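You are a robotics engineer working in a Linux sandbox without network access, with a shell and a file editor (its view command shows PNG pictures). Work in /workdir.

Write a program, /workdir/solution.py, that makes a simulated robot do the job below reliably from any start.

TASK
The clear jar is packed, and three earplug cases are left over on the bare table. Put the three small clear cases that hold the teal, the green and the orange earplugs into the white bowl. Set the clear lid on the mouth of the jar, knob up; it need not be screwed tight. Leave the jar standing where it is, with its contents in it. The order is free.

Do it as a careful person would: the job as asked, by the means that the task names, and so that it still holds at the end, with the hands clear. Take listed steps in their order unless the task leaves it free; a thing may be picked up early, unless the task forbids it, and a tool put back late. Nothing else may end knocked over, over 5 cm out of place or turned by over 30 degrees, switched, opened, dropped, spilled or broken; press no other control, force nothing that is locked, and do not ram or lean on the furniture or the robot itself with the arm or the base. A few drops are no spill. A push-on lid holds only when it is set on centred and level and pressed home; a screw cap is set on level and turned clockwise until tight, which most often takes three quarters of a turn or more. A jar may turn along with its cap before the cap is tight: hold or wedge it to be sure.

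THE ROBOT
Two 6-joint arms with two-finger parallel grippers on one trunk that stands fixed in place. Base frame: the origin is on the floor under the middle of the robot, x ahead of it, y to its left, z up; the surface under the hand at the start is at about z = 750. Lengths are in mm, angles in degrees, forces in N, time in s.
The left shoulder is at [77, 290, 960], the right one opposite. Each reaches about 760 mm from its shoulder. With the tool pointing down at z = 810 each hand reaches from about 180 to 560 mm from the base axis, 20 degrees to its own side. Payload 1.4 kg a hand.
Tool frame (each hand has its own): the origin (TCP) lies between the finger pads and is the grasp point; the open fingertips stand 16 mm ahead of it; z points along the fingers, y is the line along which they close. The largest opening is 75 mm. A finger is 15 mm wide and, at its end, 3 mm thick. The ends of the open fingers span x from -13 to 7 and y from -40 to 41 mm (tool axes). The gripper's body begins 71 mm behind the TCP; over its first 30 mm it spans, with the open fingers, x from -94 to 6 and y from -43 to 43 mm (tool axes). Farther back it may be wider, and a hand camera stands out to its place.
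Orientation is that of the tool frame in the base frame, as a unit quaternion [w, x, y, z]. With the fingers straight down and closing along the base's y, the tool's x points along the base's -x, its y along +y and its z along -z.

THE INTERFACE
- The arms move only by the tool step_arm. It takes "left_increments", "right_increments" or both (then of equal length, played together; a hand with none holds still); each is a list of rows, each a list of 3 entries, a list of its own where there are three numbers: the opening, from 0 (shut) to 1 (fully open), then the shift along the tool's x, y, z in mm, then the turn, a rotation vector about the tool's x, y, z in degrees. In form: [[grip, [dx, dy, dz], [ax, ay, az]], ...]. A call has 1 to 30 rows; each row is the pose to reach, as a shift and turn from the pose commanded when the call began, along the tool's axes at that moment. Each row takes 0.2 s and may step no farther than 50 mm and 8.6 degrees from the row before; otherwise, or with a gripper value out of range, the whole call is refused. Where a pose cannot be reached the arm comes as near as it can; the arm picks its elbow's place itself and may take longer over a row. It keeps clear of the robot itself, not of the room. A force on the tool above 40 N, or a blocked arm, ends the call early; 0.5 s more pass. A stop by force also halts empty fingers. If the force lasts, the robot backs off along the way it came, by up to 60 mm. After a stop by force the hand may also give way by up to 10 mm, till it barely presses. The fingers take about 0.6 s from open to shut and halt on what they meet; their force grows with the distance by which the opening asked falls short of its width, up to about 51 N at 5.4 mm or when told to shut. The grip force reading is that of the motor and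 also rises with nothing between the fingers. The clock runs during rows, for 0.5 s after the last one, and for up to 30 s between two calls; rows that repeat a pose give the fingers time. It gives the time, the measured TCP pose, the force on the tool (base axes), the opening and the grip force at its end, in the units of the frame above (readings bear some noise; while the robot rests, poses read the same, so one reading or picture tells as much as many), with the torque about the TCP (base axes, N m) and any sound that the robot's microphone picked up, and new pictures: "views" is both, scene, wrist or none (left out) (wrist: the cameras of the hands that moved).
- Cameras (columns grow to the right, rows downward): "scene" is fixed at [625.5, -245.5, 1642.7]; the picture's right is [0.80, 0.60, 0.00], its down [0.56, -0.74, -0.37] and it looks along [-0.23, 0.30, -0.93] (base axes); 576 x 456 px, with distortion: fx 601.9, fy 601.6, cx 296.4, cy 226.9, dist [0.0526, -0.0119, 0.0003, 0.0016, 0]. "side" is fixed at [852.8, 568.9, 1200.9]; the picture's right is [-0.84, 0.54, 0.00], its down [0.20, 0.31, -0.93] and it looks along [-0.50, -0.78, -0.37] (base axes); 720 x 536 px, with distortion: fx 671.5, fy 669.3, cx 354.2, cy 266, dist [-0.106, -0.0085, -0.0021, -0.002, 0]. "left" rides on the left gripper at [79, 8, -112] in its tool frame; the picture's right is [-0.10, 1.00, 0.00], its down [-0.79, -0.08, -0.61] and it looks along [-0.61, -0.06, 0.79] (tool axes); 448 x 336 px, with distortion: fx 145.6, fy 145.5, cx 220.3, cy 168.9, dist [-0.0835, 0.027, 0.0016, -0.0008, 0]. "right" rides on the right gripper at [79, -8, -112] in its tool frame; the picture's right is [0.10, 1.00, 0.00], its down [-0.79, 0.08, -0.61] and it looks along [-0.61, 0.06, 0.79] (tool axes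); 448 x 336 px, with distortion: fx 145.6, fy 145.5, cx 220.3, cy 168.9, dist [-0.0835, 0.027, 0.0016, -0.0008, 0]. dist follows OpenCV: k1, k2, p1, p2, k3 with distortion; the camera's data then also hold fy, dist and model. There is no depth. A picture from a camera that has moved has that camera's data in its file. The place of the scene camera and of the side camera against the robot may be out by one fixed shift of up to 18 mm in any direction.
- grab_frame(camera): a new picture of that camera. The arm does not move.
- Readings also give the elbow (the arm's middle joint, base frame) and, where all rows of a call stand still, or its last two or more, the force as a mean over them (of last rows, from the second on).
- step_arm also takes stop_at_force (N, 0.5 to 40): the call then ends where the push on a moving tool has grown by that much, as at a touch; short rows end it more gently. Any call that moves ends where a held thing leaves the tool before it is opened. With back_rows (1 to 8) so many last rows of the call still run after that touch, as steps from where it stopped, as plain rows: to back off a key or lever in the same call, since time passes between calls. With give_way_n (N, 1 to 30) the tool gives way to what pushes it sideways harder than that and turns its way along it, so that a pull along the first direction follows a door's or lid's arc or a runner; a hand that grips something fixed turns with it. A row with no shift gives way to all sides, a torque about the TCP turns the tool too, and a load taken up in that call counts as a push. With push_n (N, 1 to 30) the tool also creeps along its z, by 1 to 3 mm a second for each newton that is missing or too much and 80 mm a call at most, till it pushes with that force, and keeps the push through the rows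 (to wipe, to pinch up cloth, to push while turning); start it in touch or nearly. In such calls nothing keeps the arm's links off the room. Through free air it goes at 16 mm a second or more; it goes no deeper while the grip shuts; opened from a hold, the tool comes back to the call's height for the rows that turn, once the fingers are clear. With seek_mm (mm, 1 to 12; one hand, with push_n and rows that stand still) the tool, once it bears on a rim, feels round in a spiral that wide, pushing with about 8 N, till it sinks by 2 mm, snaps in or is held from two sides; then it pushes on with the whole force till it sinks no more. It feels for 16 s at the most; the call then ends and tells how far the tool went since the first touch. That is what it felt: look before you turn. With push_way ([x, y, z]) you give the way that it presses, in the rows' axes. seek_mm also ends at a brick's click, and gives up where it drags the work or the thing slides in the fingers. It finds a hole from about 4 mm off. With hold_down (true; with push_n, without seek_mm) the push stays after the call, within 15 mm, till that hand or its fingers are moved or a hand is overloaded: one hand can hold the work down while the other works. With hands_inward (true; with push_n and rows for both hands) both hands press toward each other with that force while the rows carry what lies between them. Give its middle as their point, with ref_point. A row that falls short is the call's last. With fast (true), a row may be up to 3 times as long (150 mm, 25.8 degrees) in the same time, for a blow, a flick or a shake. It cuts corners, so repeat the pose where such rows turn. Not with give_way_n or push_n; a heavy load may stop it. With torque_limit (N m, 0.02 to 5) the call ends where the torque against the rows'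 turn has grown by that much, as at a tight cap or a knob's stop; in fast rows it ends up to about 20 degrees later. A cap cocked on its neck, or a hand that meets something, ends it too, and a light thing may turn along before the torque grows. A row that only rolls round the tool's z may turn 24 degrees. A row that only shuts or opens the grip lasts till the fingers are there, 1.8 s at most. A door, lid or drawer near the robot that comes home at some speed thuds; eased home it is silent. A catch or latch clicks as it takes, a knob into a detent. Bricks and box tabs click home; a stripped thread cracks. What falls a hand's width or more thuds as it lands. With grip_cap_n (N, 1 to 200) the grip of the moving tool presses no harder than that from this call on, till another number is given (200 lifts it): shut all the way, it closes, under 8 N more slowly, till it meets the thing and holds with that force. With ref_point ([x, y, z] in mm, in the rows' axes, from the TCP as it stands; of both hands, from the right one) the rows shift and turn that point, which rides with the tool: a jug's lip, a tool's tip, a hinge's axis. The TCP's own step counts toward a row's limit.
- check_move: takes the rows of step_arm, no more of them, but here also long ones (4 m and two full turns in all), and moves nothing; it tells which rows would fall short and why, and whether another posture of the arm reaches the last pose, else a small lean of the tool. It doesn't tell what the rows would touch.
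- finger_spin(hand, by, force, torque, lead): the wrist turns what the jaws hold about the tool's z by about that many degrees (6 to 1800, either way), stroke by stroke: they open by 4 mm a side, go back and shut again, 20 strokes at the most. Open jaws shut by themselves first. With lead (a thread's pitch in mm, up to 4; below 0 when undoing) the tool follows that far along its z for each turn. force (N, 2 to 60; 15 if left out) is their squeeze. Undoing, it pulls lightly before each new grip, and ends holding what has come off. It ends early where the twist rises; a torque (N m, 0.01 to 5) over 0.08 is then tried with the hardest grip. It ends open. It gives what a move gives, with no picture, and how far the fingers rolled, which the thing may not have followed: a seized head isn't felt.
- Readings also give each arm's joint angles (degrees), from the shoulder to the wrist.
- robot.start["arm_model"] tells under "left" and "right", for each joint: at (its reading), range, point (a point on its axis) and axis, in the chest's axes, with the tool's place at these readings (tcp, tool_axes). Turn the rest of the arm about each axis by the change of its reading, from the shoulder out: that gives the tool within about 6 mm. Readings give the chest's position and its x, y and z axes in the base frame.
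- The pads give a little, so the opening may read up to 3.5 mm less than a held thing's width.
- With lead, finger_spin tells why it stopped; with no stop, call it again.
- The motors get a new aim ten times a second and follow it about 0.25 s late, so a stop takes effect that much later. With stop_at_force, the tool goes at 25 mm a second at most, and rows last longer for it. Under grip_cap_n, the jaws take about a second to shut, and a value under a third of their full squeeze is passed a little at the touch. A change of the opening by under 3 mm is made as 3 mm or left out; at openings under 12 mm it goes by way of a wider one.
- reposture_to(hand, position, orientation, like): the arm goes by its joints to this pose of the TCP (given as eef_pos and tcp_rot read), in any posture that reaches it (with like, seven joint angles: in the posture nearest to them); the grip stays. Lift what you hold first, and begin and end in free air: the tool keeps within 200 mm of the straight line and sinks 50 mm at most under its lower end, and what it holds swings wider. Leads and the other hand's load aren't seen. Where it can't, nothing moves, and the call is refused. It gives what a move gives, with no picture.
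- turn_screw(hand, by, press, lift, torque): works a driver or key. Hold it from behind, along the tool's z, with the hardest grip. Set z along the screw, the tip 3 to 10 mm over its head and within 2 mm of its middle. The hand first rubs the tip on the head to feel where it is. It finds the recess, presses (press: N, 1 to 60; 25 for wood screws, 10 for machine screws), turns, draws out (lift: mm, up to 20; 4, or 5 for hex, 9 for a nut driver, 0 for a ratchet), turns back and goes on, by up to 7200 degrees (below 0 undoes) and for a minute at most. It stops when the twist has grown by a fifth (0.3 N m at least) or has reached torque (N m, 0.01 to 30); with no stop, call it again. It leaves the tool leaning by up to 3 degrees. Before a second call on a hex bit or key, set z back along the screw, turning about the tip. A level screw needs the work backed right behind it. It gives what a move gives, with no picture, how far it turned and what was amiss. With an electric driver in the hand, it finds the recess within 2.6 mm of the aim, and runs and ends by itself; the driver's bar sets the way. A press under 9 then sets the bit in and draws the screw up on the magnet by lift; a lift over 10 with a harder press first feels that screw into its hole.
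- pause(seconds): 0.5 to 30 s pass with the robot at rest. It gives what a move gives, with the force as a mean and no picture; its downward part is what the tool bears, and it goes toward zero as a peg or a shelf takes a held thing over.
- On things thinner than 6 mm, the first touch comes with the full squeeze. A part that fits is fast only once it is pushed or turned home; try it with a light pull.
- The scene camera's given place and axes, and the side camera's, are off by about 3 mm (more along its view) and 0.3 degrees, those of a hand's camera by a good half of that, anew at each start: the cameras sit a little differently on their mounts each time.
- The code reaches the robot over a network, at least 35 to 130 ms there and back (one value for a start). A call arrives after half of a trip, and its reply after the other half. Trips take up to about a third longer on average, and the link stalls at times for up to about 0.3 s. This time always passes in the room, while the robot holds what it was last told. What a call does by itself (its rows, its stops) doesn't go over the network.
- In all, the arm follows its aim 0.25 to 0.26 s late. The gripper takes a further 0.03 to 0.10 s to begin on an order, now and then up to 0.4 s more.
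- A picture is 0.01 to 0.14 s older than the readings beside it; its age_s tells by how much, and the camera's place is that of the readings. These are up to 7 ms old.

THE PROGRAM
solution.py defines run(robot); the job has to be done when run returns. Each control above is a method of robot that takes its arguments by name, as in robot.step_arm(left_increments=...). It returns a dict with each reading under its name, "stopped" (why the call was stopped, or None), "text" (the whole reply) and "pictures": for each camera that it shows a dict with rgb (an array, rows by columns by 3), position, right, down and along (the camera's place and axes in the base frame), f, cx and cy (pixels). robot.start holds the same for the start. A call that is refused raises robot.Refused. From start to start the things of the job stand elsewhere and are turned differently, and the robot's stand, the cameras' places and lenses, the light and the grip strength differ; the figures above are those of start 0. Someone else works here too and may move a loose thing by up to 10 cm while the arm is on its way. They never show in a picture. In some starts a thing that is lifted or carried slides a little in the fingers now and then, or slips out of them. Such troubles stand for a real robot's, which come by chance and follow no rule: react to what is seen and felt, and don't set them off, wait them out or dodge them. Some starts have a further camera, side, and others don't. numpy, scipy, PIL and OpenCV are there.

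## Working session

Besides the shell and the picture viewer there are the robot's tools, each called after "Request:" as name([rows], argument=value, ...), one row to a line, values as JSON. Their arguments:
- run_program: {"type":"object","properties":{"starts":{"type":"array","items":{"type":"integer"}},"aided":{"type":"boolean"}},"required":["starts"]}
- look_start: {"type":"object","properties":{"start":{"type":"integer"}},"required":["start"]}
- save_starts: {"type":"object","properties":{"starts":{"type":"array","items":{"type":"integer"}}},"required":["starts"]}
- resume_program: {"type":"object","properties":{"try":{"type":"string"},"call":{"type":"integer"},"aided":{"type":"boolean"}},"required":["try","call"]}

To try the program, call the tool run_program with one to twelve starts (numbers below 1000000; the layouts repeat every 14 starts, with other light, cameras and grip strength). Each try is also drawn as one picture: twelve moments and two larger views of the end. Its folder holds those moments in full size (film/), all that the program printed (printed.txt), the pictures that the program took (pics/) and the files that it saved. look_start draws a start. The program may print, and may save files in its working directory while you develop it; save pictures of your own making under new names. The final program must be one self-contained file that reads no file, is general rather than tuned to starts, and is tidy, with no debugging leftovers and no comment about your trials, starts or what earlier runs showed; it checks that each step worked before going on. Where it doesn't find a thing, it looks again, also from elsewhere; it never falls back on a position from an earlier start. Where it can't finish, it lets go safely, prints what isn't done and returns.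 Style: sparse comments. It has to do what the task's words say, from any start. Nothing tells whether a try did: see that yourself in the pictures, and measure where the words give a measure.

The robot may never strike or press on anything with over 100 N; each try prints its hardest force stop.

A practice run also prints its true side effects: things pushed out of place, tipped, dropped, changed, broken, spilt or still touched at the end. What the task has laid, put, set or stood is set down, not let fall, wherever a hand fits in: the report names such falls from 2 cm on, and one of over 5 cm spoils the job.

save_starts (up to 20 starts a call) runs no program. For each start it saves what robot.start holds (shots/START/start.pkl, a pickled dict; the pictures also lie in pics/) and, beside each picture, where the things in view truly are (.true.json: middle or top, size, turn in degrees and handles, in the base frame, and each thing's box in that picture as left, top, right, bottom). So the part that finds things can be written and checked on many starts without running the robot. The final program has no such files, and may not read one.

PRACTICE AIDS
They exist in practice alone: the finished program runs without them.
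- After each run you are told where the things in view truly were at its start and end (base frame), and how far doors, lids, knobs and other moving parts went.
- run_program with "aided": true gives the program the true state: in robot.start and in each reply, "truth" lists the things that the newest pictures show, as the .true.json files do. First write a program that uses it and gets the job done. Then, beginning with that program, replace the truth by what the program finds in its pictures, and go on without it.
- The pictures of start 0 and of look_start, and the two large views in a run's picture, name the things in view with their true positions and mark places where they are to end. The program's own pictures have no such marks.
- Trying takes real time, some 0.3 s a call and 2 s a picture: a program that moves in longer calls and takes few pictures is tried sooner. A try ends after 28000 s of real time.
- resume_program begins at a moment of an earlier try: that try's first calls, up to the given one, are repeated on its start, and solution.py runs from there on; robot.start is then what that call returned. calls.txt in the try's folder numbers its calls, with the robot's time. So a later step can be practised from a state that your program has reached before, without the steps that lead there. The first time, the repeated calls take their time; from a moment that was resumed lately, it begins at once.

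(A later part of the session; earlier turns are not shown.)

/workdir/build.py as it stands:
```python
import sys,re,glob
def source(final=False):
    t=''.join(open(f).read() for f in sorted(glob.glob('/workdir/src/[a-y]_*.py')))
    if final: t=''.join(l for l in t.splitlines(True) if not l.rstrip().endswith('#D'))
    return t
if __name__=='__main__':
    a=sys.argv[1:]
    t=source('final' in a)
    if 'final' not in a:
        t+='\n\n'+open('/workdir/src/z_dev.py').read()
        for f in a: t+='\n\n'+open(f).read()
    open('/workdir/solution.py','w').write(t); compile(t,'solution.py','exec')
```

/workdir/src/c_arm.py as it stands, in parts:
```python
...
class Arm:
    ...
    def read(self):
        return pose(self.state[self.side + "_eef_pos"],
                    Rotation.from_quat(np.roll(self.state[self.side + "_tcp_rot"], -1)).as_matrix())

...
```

```bash
cd /workdir; cat src/c_arm.py; cat src/z_dev.py
```

```text
# Arms

def facing(azimuth, pitch=0.0, lean=0.0):
    """Tool axes with the fingers down, then swung forward by pitch and sideways by lean."""
    return rot(azimuth * UP) @ rot([lean, 0, 0]) @ rot([0, -pitch, 0]) @ np.diag([-1.0, 1.0, -1.0])


def finger_points(opening, side):
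    points = []
    for back in np.linspace(0, 1, 12):
        across = np.linspace(-5 - 89 * back, 7, 2 + int(6 * back))
        points += itertools.product(across, side * (opening / 2 + np.array([0, 3 + 19 * back])), [16 - 87 * back])
    return np.array(points)


def hand_points(opening):
    body = itertools.product(np.linspace(-96, 8, 5), np.linspace(-52, 52, 5), (-71, -100))
    wrist = itertools.product(np.linspace(-120, 15, 5), np.linspace(-58, 58, 5), (-115, -150, -190))
    camera = itertools.product((30, 60, 95), (-22, 22), (-98, -128))
    return np.vstack([finger_points(opening, 1), finger_points(opening, -1), *body, *wrist, *camera])


class Arm:
    JOINTS = [0, 1, 3, 4, 5, 6]
    FRICTION = np.array([0.15, 0.65, 0.4, 0.3, 0.12, 0.1])

    def __init__(self, robot, side):
        self.robot, self.side, self.state = robot, side, robot.start
        self.outward = 1 if side == "left" else -1
        model = robot.start["arm_model"][side]
        chest = pose(robot.start["chest position"], np.array(robot.start["chest axes"]).T)
        self.zero = np.array(model["at"])[self.JOINTS]
        self.limits = np.array(model["range"])[self.JOINTS].T
        self.pivots = carry(chest, model["point"])[self.JOINTS]
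        self.axles = np.array(model["axis"])[self.JOINTS] @ chest[:3, :3].T
        self.axles /= np.linalg.norm(self.axles, axis=1, keepdims=True)
        self.home = chest @ pose(model["tcp"], np.array(model["tool_axes"]).T)
        self.aim = self.read
        self.error = np.zeros(6)
        self.lag = {1: self.FRICTION.copy(), -1: self.FRICTION.copy()}
        self.grip, self.seen, self.adrift = 75.0, False, False

    @property
    def read(self):
        return pose(self.state[self.side + "_eef_pos"],
                    Rotation.from_quat(np.roll(self.state[self.side + "_tcp_rot"], -1)).as_matrix())

    @property
    def tool(self):
        """Where the tool truly is: the reading, corrected by what the hand camera saw last."""
        return nudged(self.read, self.error)

    @property
    def opening(self):
        return self.state[self.side + "_opening"]

    def bearing(self, place):
        return heading(place - self.pivots[0])

    def forward(self, angles):
        chain, axles, pivots = np.eye(4), [], []
        for axle, pivot, spin in zip(self.axles, self.pivots, rot(self.axles * (angles - self.zero)[:, None])):
            axles.append(chain[:3, :3] @ axle)
            pivots.append(carry(chain, pivot))
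            chain = chain @ pose(pivot - spin @ pivot, spin)
        return chain @ self.home, np.array(axles), np.array(pivots)

    def solve(self, goal):
        """Joint angles for a pose as read, and by how much they miss it."""
        angles, weight = self.zero.copy(), np.array([1, 1, 1, 3.5, 3.5, 3.5])
        for _ in range(40):
            frame, axles, pivots = self.forward(angles)
            miss = gap(goal, frame) * weight
            if norm(miss) < 0.05:
                break
            slopes = np.c_[np.radians(np.cross(axles, frame[:3, 3] - pivots)), axles] * weight
            step = np.linalg.solve(slopes @ slopes.T + 0.01 * np.eye(6), slopes @ miss)
            angles = np.clip(angles + step * min(1, 20 / np.abs(step).max()), *self.limits)
        return angles, norm(miss)

    def reaches(self, goal, elbow=40, margin=5):
        angles, miss = self.solve(nudged(goal, -self.error))
        return miss < 1 and angles[2] > elbow and min(*(angles - self.limits[0]), *(self.limits[1] - angles)) > margin

    def rows(self, frames):
        steps = [np.linalg.inv(self.aim) @ frame for frame in frames]
        return {self.side + "_increments": [[self.grip / 75, step[:3, 3].tolist(), turn(step[:3, :3]).tolist()]
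                                            for step in steps]}

    def route(self, *goals):
        """Poses along the joints' straight way from the tool through the goals."""
        stops = [self.solve(frame)[0] for frame in (self.read, *(nudged(goal, -self.error) for goal in goals))]
        return [nudged(self.forward(angles)[0], self.error)
                for a, b in zip(stops, stops[1:]) for angles in np.linspace(a, b, 9)[1:]]

    def allowed(self, frames):
        rows = self.rows([nudged(frame, -self.error) for frame in frames])
        try:
            text = self.robot.check_move(**rows)["text"]
        except self.robot.Refused:
            return False
        if "every row is in reach" not in text: log("check_move:", text[:300])  #D
        return "every row is in reach" in text

    def play(self, frames, **options):
        for first in range(0, len(frames), 30):
            part = frames[first:first + 30]
            self.state = self.robot.step_arm(**self.rows(part), views="none", **options)
            self.aim = part[-1]
            if self.state["stopped"] or "out of reach" in self.state["text"]:
                self.aim, self.adrift = self.read, True
                log(self.state["text"])  #D
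                raise Trouble(f"the {self.side} arm stopped: {self.state['stopped'] or 'out of reach'}")

    def glide(self, angles, stride):
        start = self.solve(self.aim)[0]
        length = np.abs(np.diff([self.forward(a)[0][:3, 3] for a in np.linspace(start, angles, 5)], axis=0)).sum()
        swing = norm(gap(self.forward(angles)[0], self.aim)[3:])
        count = int(max(length / stride, swing / 4, np.abs(angles - start).max() / 5)) + 5
        left = 1 - np.arange(1, count + 1) / count
        frames = [self.forward(angles + (start - angles) * s ** 3 * (4 - 3 * s))[0] for s in left]
        self.play(frames + frames[-1:] * 2)

    def move(self, goal, stride=24, within=None, tries=4):
        """Goes to a true pose, aiming each joint past it by the lag that its friction causes."""
        wanted, miss = self.solve(nudged(goal, -self.error))
        if miss > 3:
            raise Trouble(f"the {self.side} arm cannot reach there")
        for _ in range(tries if within else 1):
            before = self.solve(self.read)[0]
            change = wanted - before
            lag = self.solve(self.aim)[0] - before
            lead = np.where(change > 0, self.lag[1], -self.lag[-1])
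            stuck = (np.abs(change) < 1.5) & (lag * change > 0) & (np.abs(lag) > np.abs(lead))
            lead = np.where(stuck | (np.abs(change) < 0.06), lag.clip(-1.6, 1.6), lead)
            self.glide(np.clip(wanted + lead, *self.limits), stride)
            after = self.solve(self.read)[0]
            for sign, known in self.lag.items():
                slid = sign * (after - before) > 0.15
                now = np.clip(sign * (wanted + lead - after), 0, 2.2 * self.FRICTION)
                known[slid] = (known + now)[slid] / 2
            log("  move", self.side, "goal", goal[:3, 3], "off", gap(self.tool, goal), "change", change.round(2).tolist(), "lag", (wanted + lead - after).round(2).tolist(), "F", self.state[self.side + "_mean force"] if self.side + "_mean force" in self.state else None)  #D
            if not within or (np.abs(gap(self.tool, goal)[:3]) < within).all():
                break

    def relax(self):
        """Takes the aim back to where the arm is, so that it presses on nothing."""
        self.glide(self.solve(self.read)[0], 5)

    def recover_aim(self):
        """After a stop the commanded pose is unknown; an absolute move in free air sets it anew."""
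        try:
            reply = self.robot.reposture_to(hand=self.side, position=self.state[self.side + "_eef_pos"],
                                            orientation=self.state[self.side + "_tcp_rot"],
                                            like=self.state[self.side + "_joint angles"])
        except self.robot.Refused:
            log("reposture refused")  #D
            return
        self.aim, self.adrift = self.read, False
        self.state = reply
        log("reposture", gap(self.read, self.aim))  #D

    def set_grip(self, width, force=200):
        self.grip = width
        self.play([self.aim] * 4, grip_cap_n=force)
        log("  grip", width, self.opening, self.state[self.side + "_grip_force"])  #D

    def view(self):
        """A picture from the hand's camera with the hand masked, and the camera's pose on the tool."""
        view = View(self.robot.grab_frame(camera=self.side)["pictures"][self.side])
        mount = np.linalg.inv(self.read) @ view.pose
        view.pose = self.tool @ mount
        body = list(itertools.product((-96, 8), (-52, 52), (-68, -110)))
        for part in finger_points(self.opening, 1), finger_points(self.opening, -1), body:
            view.hide(carry(self.tool, part))
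        return view, mount


import pickle,time,traceback
np.set_printoptions(precision=1,suppress=True,linewidth=250)
class DEV: out=None;truth={};robot=None;pics=[];n=0;calls=0;all=[]
def log(*a):
    if DEV.out: print('[%d]'%DEV.calls,*a,file=DEV.out,flush=True)
NAMES={'bowl':'bowl','jar':'knobbed jar','lid':'jar lid'}
def tpos(t): return np.array(t['centre'] if 'centre' in t else t.get('top',[0,0,0]),float)
def versus(thing,frame):
    T=[t for t in DEV.all if t['name']==NAMES.get(thing.name,'earplug case')]
    if not T or frame is None: return ''
    return 'vs true %s'%min((frame[:2,3]-tpos(t)[:2] for t in T),key=norm)
def lid_truth():
    a=[t for t in DEV.all if t['name']=='jar lid'];b=[t for t in DEV.all if t['name']=='knobbed jar']
    if a and b: return '%s tilt %s'%(tpos(a[0])-tpos(b[0])+[0,0,28],a[0].get('tilt'))
def tell(tag):
    if not DEV.all: return log(tag)
    DEV.robot.grab_frame(camera='scene')
    log(tag,[(t['name'][:5],tpos(t).round().astype(int).tolist(),t.get('tilt'),t.get('now')) for t in DEV.all if t['name'] in('earplug case','jar lid','knobbed jar','bowl') or t['name']=='case lid' and abs(t.get('now',0))>2])
def snap(view,found,tag):
    H,W=view.clear.shape;im=np.zeros((H,W),np.float32)
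    for t,f in found.items():
        if f is not None and view.box(t,f,0): im+=view.draw(t.layers[0],f,(0,0,W,H))
    a=np.linalg.norm(edge_field(im,1),axis=2);b=np.linalg.norm(edge_field(view.tints[0],1),axis=2)*(.4+.6*view.clear)
    o=np.clip(np.dstack([b,b,a])*150,0,255).astype(np.uint8)
    cv2.imwrite('o_%03d_%s.png'%(DEV.calls,tag),np.hstack([view.rgb[...,::-1],o]))
class Spy:
    def __init__(s,r): s.r=r;s.start=r.start;s.Refused=r.Refused
    def __getattr__(s,n):
        def f(**k):
            rep=getattr(s.r,n)(**k);DEV.calls+=1
            if rep.get('truth') and rep.get('pictures'): DEV.all=rep['truth']
            return rep
        return f
_run=run
def run(robot):
    cv2.setNumThreads(1)
    DEV.out=open('out.txt','w');DEV.robot=Spy(robot);t0=time.time()
    try: _run(DEV.robot)
    except Exception:
        log(traceback.format_exc());print(traceback.format_exc()[-400:])
    log('real time',time.time()-t0)
```

```bash
cd /workdir; cat src/d_job.py
```

```text
# The job

FLAT = [9, 9, 0.01, 0.01, 0.01, 20]
GRID = [np.array([x, y, TABLE]) for x in range(200, 850, 120) for y in range(-360, 361, 120)]
KNOB = 35 * UP
MOUTH, SEAT = 100.0, 91.0
FAR = (5, 5, 3, 3, 3, 2, 2, 1.3, 1.3, 1.3)
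NEAR = (3, 2, 2, 1.3, 1.3, 1.3)


def slant(frame):
    return np.degrees(np.arccos(min(1.0, frame[2, 2])))


class Job:
    def __init__(self, robot):
        self.robot = robot
        self.left, self.right = Arm(robot, "left"), Arm(robot, "right")
        self.bowl, self.jar, self.lid = make_bowl(), make_jar(), make_lid()
        self.cases = [Case(1), Case(-1), Case(-1)]
        self.filled = np.zeros((0, 2))
        self.vacant = []
        self.held, self.hold = None, None
        self.lid_done = False

    def standing(self, but=None):
        things = [self.bowl, self.jar, self.lid, *self.cases]
        return [thing for thing in things if thing.pose is not None and thing not in (self.held, but)]

    def on_jar(self):
        return self.held is not self.lid and self.lid.pose is not None and self.lid.place[2] > TABLE + 50

    # Looking

    def scene(self):
        return View(self.robot.grab_frame(camera="scene")["pictures"]["scene"])

    def find(self, view, thing, cells, reach):
        """The best score and pose of a thing on a free part of the table."""
        others = [other for other in self.standing(thing) if other.place[2] < TABLE + 50]

        def free(place):
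            if any(apart(place, other.place) < 0.75 * (other.radius + thing.radius) - 8 for other in others):
                return False
            return not isinstance(thing, Case) or view.shows_plugs(place + thing.height / 2 * UP, thing.warmth)

        guess = view.search(thing, cells, reach, free)[1]
        if guess is None:
            return 0.0, None
        turns = (0, 90) if isinstance(thing, Case) else (0,)
        return max((fit(view, thing, nudged(guess, np.r_[0, 0, 0, 0, 0, a]), FLAT) for a in turns), key=lambda f: f[0])

    def locate(self, view, thing):
        """Looks for a thing all over the table; a case may also have tumbled onto its edge."""
        score, frame = self.find(view, thing, GRID, 88)
        if isinstance(thing, Case) and score < 0.78:
            other = Case(thing.warmth, not thing.on_edge)
            other_score, other_frame = self.find(view, other, GRID, 88)
            if other_score > score + (0.05 if other.on_edge else -0.05):
                self.cases[self.cases.index(thing)] = thing = other
                score, frame = other_score, other_frame
        log("locate", thing.name, round(score, 2), getattr(thing, "on_edge", ""), frame is not None and frame[:3, 3], versus(thing, frame))  #D
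        thing.pose = frame if score > 0.56 else None

    def missing(self):
        return [thing for thing in (self.bowl, self.jar, self.lid, *self.cases) if thing.pose is None]

    def survey(self):
        """Maps the table from the scene camera, with both arms out of the way."""
        view = self.scene()
        was = self.jar.pose
        for thing in self.standing():
            if thing is not self.lid or not self.on_jar():
                score, frame = fit(view, thing, thing.pose, FLAT)
                thing.pose = frame if score > (0.5 if thing is self.jar and self.lid_done else 0.64) else None
                log("survey", thing.name, round(score, 2), frame[:3, 3], versus(thing, frame))  #D
        for thing in self.missing():
            self.locate(view, thing)
        snap(view, {thing: thing.pose for thing in self.standing()}, "survey")  #D
        if self.bowl.pose is not None and view.box(self.bowl, self.bowl.pose, 0):
            inside = view.outline(carry(self.bowl.pose, cylinder(52, 45))) > 0
            tint = blur(view.tints[1], 1)
            marks = np.argwhere(inside & (np.abs(tint - np.median(tint[inside])) > 0.07))[::2, ::-1]
            self.filled = np.array([view.on_level(mark, TABLE + 22) - self.bowl.place for mark in marks]).reshape(-1, 3)[:, :2]
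            log("filled", len(self.filled))  #D
        if not self.vacant:
            self.vacant = [thing.place for thing in self.standing() if thing not in (self.bowl, self.jar)]

    def hand_view(self, arm):
        view, mount = arm.view()
        if self.held is not None:
            if not 10 < arm.opening < 45:
                raise Trouble(f"the {self.held.name} slipped")
            score, frame = fit(view, self.held, arm.tool @ self.hold, [5, 5, 5, 8, 8, 1], (4, 3, 3, 2, 2, 1.3, 1.3))
            log("hold", round(score, 2), gap(frame, arm.tool @ self.hold))  #D
            snap(view, {self.held: frame}, "hold")  #D
            if score > 0.5:
                self.hold = np.linalg.inv(arm.tool) @ frame
            view.hide(carry(arm.tool @ self.hold, self.held.hull))
        return view, mount

    def hide_contents(self, view):
        if self.jar.pose is not None:
            view.hide(carry(self.jar.pose, cylinder(23, 1, 39)), 2)

    def follow(self, view, thing):
        """Looks round a thing's old place in case someone has moved it."""
        cells = [thing.place + (x, y, 0) for x in range(-100, 101, 50) for y in range(-100, 101, 50)]
        score, frame = self.find(view, thing, cells, 38)
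        log("follow", thing.name, round(score, 2), frame is not None and frame[:3, 3] - thing.place)  #D
        if score > 0.68:
            thing.pose = frame

    def look(self, arm, target, near=False):
        """Corrects the tool's pose and the target's from the hand camera."""
        view, mount = self.hand_view(arm)
        things, guess, clear = self.standing(self.lid if self.on_jar() else None), arm.tool, view.clear.copy()
        spread = [4, 4, 4, 1.2, 1.2, 1.2] if near else [7, 7, 7, 2, 2, 2] if arm.seen else [15, 15, 15, 5, 5, 5]
        for again in True, False:
            view.pose, view.clear = guess @ mount, clear.copy()
            if not near:
                aim_camera(view, things, 25 if arm.seen else 45)
            self.hide_contents(view)
            tool, frame, scores = register(view, things, target, mount, guess, spread, NEAR if near else FAR)
            error = gap(tool, arm.read)
            log("look", target.name, "err", error, "moved", gap(frame, target.pose)[[0, 1, 5]], {t.name[:3] + str(i): round(s, 2) for i, (t, s) in enumerate(scores.items())})  #D
            snap(view, {**{t: t.pose for t in things}, target: frame}, "look")  #D
            if scores[target] > 0.5 and norm(error[:3]) < 45 and norm(error[3:]) < 13:
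                arm.error, arm.seen, target.pose = error, True, frame
                return
            if again and not near:
                view.clear = clear.copy()
                if max(scores.values()) < 0.7:
                    view.pose = guess @ mount
                self.follow(view, target)
            else:
                raise Trouble(f"the {target.name} is not where it was")

    def look_at_mouth(self, arm):
        """Measures the lid against the jar where the two overlap in the picture."""
        view, mount = arm.view()
        self.hide_contents(view)
        view.overlapping = [self.lid, self.jar]
        tool = guess = arm.tool
        in_hand = self.hold if self.held is self.lid else np.linalg.inv(tool) @ self.lid.pose
        now, spread = in_hand, [1.5, 1.5, 1.5, 2, 2, 1] if self.held is self.lid else [6, 6, 6, 10, 10, 1]
        for sigmas in (4, 3), (2, 2), (1.3, 1.3), (1.3, 1.3):
            self.lid.pose = tool @ now
            tool, self.jar.pose, scores = register(view, self.standing(self.lid), self.jar, mount, guess,
                                                   [4, 4, 4, 1.2, 1.2, 1.2], sigmas)
            score, self.lid.pose = fit(view, self.lid, tool @ in_hand, spread, sigmas, tool @ now)
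            now = np.linalg.inv(tool) @ self.lid.pose
        log("lid", round(score, 2), round(scores[self.jar], 2), "err", gap(tool, arm.read), "knob", carry(now, KNOB), "rel", self.lid.place - self.jar.place, self.lid.pose[:2, 2] * 57.3, "true", lid_truth())  #D
        snap(view, {self.lid: self.lid.pose, self.jar: self.jar.pose}, "lid")  #D
        if min(score, scores[self.jar]) < 0.5:
            raise Trouble("the lid and the jar are not where they were")
        arm.error = gap(tool, arm.read)
        if self.held is self.lid:
            self.hold = now
        return self.lid.place[2] - TABLE

    # Moving

    def room(self, frames, opening, but=None):
        """The least distance from the hand and its load to what stands about."""
        points = hand_points(opening)
        if self.held is not None:
            points = np.vstack([points, carry(self.hold, self.held.hull)])
        return min((thing.clearance(carry(frame, points)) for frame in frames for thing in self.standing(but)), default=99)

    def travel(self, arm, goal, stride=24):
        here = arm.tool
        least = min(25, self.room([here, goal], arm.grip) - 3)
        for lift in None, 0, 30, 60, 100, 140:
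            corners = []
            if lift is not None:
                corners = [raised(frame, max(here[2, 3], goal[2, 3]) + lift - frame[2, 3]) for frame in (here, goal)]
                corners = [corner for corner, end in zip(corners, (here, goal))
                           if corner[2, 3] > end[2, 3] + 3 and arm.reaches(corner, 20, 1)]
            route = arm.route(*corners, goal)
            if self.room(route, arm.grip) > least and arm.allowed(route[1::2]):
                for frame in *corners, goal:
                    arm.move(frame, stride)
                return
        raise Trouble(f"the {arm.side} arm has no free way")

    def hover(self, arm, target, plan, stride=24):
        """Goes to plan() over the target and looks, anew if the target turns out to be elsewhere."""
        for _ in range(3):
            before = target.place
            self.travel(arm, plan(), stride)
            self.look(arm, target)
            if apart(before, target.place) < 15:
                return
        raise Trouble(f"the {target.name} keeps moving")

    def take(self, arm, thing, widths):
        arm.set_grip(0, 28)
        tell("gripped")  #D
        if not widths[0] < arm.opening < widths[1]:
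            arm.set_grip(56)
            raise Trouble(f"the fingers missed the {thing.name}")
        self.held, self.hold = thing, np.linalg.inv(arm.tool) @ thing.pose
        self.hold[1, 3] -= carry(self.hold, KNOB if thing is self.lid else thing.height / 2 * UP)[1]
        arm.move(raised(arm.tool, 40), 10)
        tell("lifted")  #D
        self.hand_view(arm)

    def release(self, arm, width, rise):
        arm.relax()
        if arm.opening < 10:
            raise Trouble(f"the {self.held.name} slipped")
        self.held.pose = arm.tool @ self.hold
        tell("before release")  #D
        arm.set_grip(width)
        self.held = None
        tell("released")  #D
        arm.move(raised(arm.tool, rise), 10)

    def set_aside(self, arm):
        """Sets what the hand holds down on a free part of the table."""
        thing = self.held
        axes = arm.tool[:3, :3]
        for place in sorted(self.vacant, key=lambda place: apart(place, arm.tool[:3, 3])):
            for swung in rot((arm.bearing(place) - arm.bearing(arm.tool[:3, 3])) * UP) @ axes, axes:
                lowest = carry(pose(np.zeros(3), swung), np.vstack([carry(self.hold, thing.hull), hand_points(40)]))[:, 2].min()
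                spot = pose([*(place - swung @ self.hold[:3, 3])[:2], TABLE - lowest], swung)
                if arm.reaches(spot, 25, 2) and self.room([spot], 56) > 12:
                    self.travel(arm, raised(spot, 40), 18)
                    arm.move(spot, 5, (5, 5, 3), 2)
                    self.release(arm, arm.opening + 15, 50)
                    thing.pose = None
                    return
        raise Trouble(f"there is no room to set the {thing.name} down")

    def withdraw(self, arm):
        """Empties the hand and takes the arm out of the scene camera's way."""
        if self.held is not None and arm.grip == 0:
            if arm.opening > 10:
                self.set_aside(arm)
            else:
                self.held.pose, self.held = None, None
        spot = pose([230, 380 if arm is self.left else -300, 980], facing(0))
        if norm(gap(arm.tool, spot)[:3]) > 40:
            rise = min(60, TABLE + 150 - arm.tool[2, 3])
            if rise > 10 and arm.reaches(raised(arm.tool, rise), 20, 1):
                arm.move(raised(arm.tool, rise), 12)
            self.travel(arm, spot)
        if arm.adrift:
            arm.recover_aim()

    # The cases

    def case_grasp(self, arm, case):
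        """The cheapest grasp that is in reach and clear of the other things, best across the plugs."""
        fingers = np.vstack([finger_points(44, side) for side in (1, -1)])
        options = []
        for quarter, skew, pitch, lean in itertools.product(
                (1, 3) if case.on_edge else range(4), (0, 16, -16), (0, 8, 16, 26, 36), (0, 5, -5, 10, -10, 16, -16)):
            azimuth = heading(case.pose[:3, 0]) + 90 * quarter + skew
            roll = abs((azimuth - arm.bearing(case.place) + 180) % 360 - 180)
            if roll < 110:
                axes = facing(azimuth, pitch, lean)
                cost = 0.1 * roll + 0.3 * abs(pitch - 8) + 1.2 * abs(lean) + abs(skew) + 14 * (quarter % 2 == 0)
                middle = case.place + case.height / 2 * UP - axes @ [-2, 0, 9]
                options.append((cost + 0.05 * norm(turn(axes @ arm.tool[:3, :3].T)),
                                pose([*middle[:2], TABLE + 2.5 - (fingers @ axes[2]).min()], axes)))
        for least in 14, 6:
            for _, grasp in sorted(options, key=lambda option: option[0]):
                column = [raised(grasp, z) for z in (100, 60, 30, 0)]
                if (arm.reaches(grasp) and self.room(column, 56, case) > least and arm.reaches(column[0])
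                        and arm.allowed(column)):
                    log("grasp", grasp[:3, 3], arm.solve(grasp)[0], "z", grasp[:3, 2] * 57, "cost", round(_, 1), least)  #D
                    return grasp
        raise Trouble(f"the {case.name} cannot be reached")

    def pick_case(self, arm, case):
        arm.grip = 56
        self.hover(arm, case, lambda: raised(self.case_grasp(arm, case), 100))
        offset = np.linalg.inv(case.pose) @ self.case_grasp(arm, case)
        self.travel(arm, raised(case.pose @ offset, 48), 15)
        self.look(arm, case, True)
        arm.move(raised(case.pose @ offset, 22 + case.height - 18), 10, (3, 3, 6))
        self.look(arm, case, True)
        arm.move(case.pose @ offset, 6, (2.5, 2.5, 2))
        self.take(arm, case, (29, 41))

    def pitch_for(self, arm, place, heights, elbow, what):
        """The steepest pitch, in the arm's own plane, at which it reaches these heights over a place."""
        for pitch in range(16, 60, 2):
            if all(arm.reaches(pose(place + z * UP, facing(arm.bearing(place), pitch)), elbow) for z in heights):
                return pitch
        raise Trouble(f"the {what} is out of reach")

    def bowl_pitch(self, arm):
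        return self.pitch_for(arm, self.bowl.place + 20 * way(arm.bearing(self.bowl.place)), (35, 100), 36, "bowl")

    def bowl_spot(self, arm):
        """The lowest pose at which the held case rests in the bowl; the first one goes to the far side."""
        azimuth = arm.bearing(self.bowl.place)
        axes = facing(azimuth, self.bowl_pitch(arm))
        middle = axes @ carry(self.hold, self.held.height / 2 * UP)
        points = np.vstack([carry(self.hold, self.held.hull), hand_points(46)]) @ axes.T - middle
        options = []
        for radius, angle in [(0, 0), *itertools.product((11, 20, 25), range(0, 360, 30))]:
            spot = radius * way(azimuth + angle)
            flat = (points + spot)[:, :2]
            floor = self.bowl.top(np.hypot(*flat.T))
            covered = (np.linalg.norm(flat[:, None] - self.filled, axis=2) < 8).any(1)
            height = (np.where(covered, np.maximum(floor, 30), floor) - points[:, 2]).max()
            cost = height if len(self.filled) else height + 0.8 * norm(spot - 20 * way(azimuth))
            options.append((cost, self.bowl.place + spot + height * UP - middle))
        log("bowl spot", self.bowl_pitch(arm), min(options, key=lambda option: option[0])[1] + middle - self.bowl.place)  #D
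        return pose(min(options, key=lambda option: option[0])[1], axes)

    def put_case(self, arm):
        def above():
            spot = self.bowl_spot(arm)
            return raised(spot, TABLE + 98 - spot[2, 3])

        case = self.held
        self.hover(arm, self.bowl, above, 20)
        spot = self.bowl_spot(arm)
        arm.move(raised(spot, 25), 10, (3, 3, 8))
        self.look(arm, self.bowl, True)
        spot = self.bowl_spot(arm)
        arm.move(spot, 5, (6, 6, 5), 2)
        self.release(arm, 46, 60)
        self.cases.remove(case)
        self.filled = np.vstack([self.filled, (carry(case.pose, 0.7 * case.hull) - self.bowl.place)[:, :2]])

    # The lid

    def jar_pitch(self, arm):
        return self.pitch_for(arm, self.jar.place, (120, 170), 50, "jar")

    def lid_grasp(self, arm):
        knob, pitch = carry(self.lid.pose, KNOB), self.jar_pitch(arm)
        for least, swing in itertools.product((14, 6), (0, 20, -20, 40, -40, 60, -60, 80, -80)):
            axes = facing(arm.bearing(knob) + swing, pitch)
            grasp = pose(knob - axes @ [-1, 0, 4], axes)
            column = [raised(grasp, z) for z in (45 if self.on_jar() else 85, 30, 0)]
            if self.room(column, 45, self.lid) > least and arm.reaches(grasp, 30) and arm.allowed(column):
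                return grasp
        raise Trouble("the lid cannot be reached")

    def pick_lid(self, arm):
        def look():
            return self.look_at_mouth(arm) if self.on_jar() else self.look(arm, self.lid, True)

        arm.grip = 45
        if not self.on_jar():
            self.hover(arm, self.lid, lambda: raised(self.lid_grasp(arm), 85))
        self.travel(arm, raised(self.lid_grasp(arm), 40), 15)
        look()
        arm.move(raised(self.lid_grasp(arm), 14), 6, (2, 2, 5))
        look()
        arm.move(self.lid_grasp(arm), 4, (1.5, 1.5, 2))
        self.take(arm, self.lid, (13, 22))

    def over_jar(self, arm, height, out=0.0, tilt=0.0):
        """The tool's pose that has the held lid's rim at this height, so far out, its near edge tilted down."""
        azimuth = arm.bearing(self.jar.place)
        axes = arm.tool[:3, :3]
        axes = rot((azimuth - heading(axes[:, 1]) + 90) * UP) @ axes
        axes = rot(np.degrees(np.cross(axes @ self.hold[:3, 2], UP))) @ axes
        axes = rot(-tilt * way(azimuth + 90)) @ axes
        return pose(self.jar.place + height * UP + out * way(azimuth) - axes @ self.hold[:3, 3], axes)

    def put_lid(self, arm):
        """The fit is too close to go straight down: the near edge is hooked over the neck and drawn in first."""
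        self.hover(arm, self.jar, lambda: self.over_jar(arm, MOUTH + 32), 18)
        for attempt in range(4):
            back, push, tilt = -5 - attempt, 1.5 + attempt, 9
            log("attempt", attempt)  #D
            arm.move(self.over_jar(arm, MOUTH + 22, back, tilt), 5)
            self.look_at_mouth(arm)
            arm.move(self.over_jar(arm, MOUTH + 12, back, tilt), 3, (1.5, 1.5, 4), 3)
            self.look_at_mouth(arm)
            for depth in 1, 4, 7:
                arm.move(self.over_jar(arm, MOUTH - depth, back, tilt), 2)
                if self.look_at_mouth(arm) < MOUTH + 1:
                    break
            arm.move(self.over_jar(arm, MOUTH - 4, push, tilt), 1.5)
            self.look_at_mouth(arm)
            for height in SEAT + 1, SEAT - 3:
                arm.move(self.over_jar(arm, height, push / 2, 1), 1.5)
                if self.look_at_mouth(arm) < MOUTH - 3:
                    break
            if self.lid.place[2] < TABLE + MOUTH - 2:
                break
            arm.move(raised(arm.tool, 20), 3)
        else:
            raise Trouble("the lid does not go over the neck")
        self.release(arm, 42, 35)
        self.check_lid(arm)

    def check_lid(self, arm):
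        height = self.look_at_mouth(arm)
        self.lid_done = height < SEAT + 4 and slant(self.lid.pose) < 5 and apart(self.lid.place, self.jar.place) < 5
        log("seated", self.lid_done)  #D

    # The whole

    def choose(self, arms, *plans):
        for arm in arms:
            try:
                for plan in plans:
                    plan(arm)
                return arm
            except Trouble:
                if arm is arms[-1]:
                    raise

    def step(self):
        cases = [case for case in self.cases if case.pose is not None]
        if cases and self.bowl.pose is not None:
            case = min(cases, key=lambda case: apart(case.place, self.bowl.place))
            arm = self.choose((self.right, self.left), self.bowl_pitch, lambda arm: self.case_grasp(arm, case))
            self.pick_case(arm, case)
            self.put_case(arm)
        elif not self.lid_done and self.lid.pose is not None and self.jar.pose is not None:
            arm = self.choose((self.left, self.right), self.lid_grasp)
            self.pick_lid(arm)
            self.put_lid(arm)
        else:
            return False
        return True

    def run(self):
        for _ in range(14):
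            try:
                for arm in self.right, self.left:
                    self.withdraw(arm)
                self.survey()
                if not self.step():
                    break
            except Trouble as trouble:
                log("TROUBLE", trouble)  #D
                tell("trouble")  #D
        print("left:", [case.name for case in self.cases], "lid done:", self.lid_done)


def run(robot):
    Job(robot).run()
```

```bash
cd /workdir; python - <<'E'
import re
p='src/d_job.py'; t=open(p).read()
t=t.replace("""            if score > 0.5:
                self.hold = np.linalg.inv(arm.tool) @ frame
""","""            if score > (0.5 if self.held is self.lid else 0.7):
                self.hold = np.linalg.inv(arm.tool) @ frame
""")
open(p,'w').write(t)
E
python build.py; ls runs | tail -12
```

```text
003_start8
004_start2
005_start0
006_start0
006_start3
006_start8
007_start1
007_start2
007_start3
007_start4
007_start5
007_start6
```

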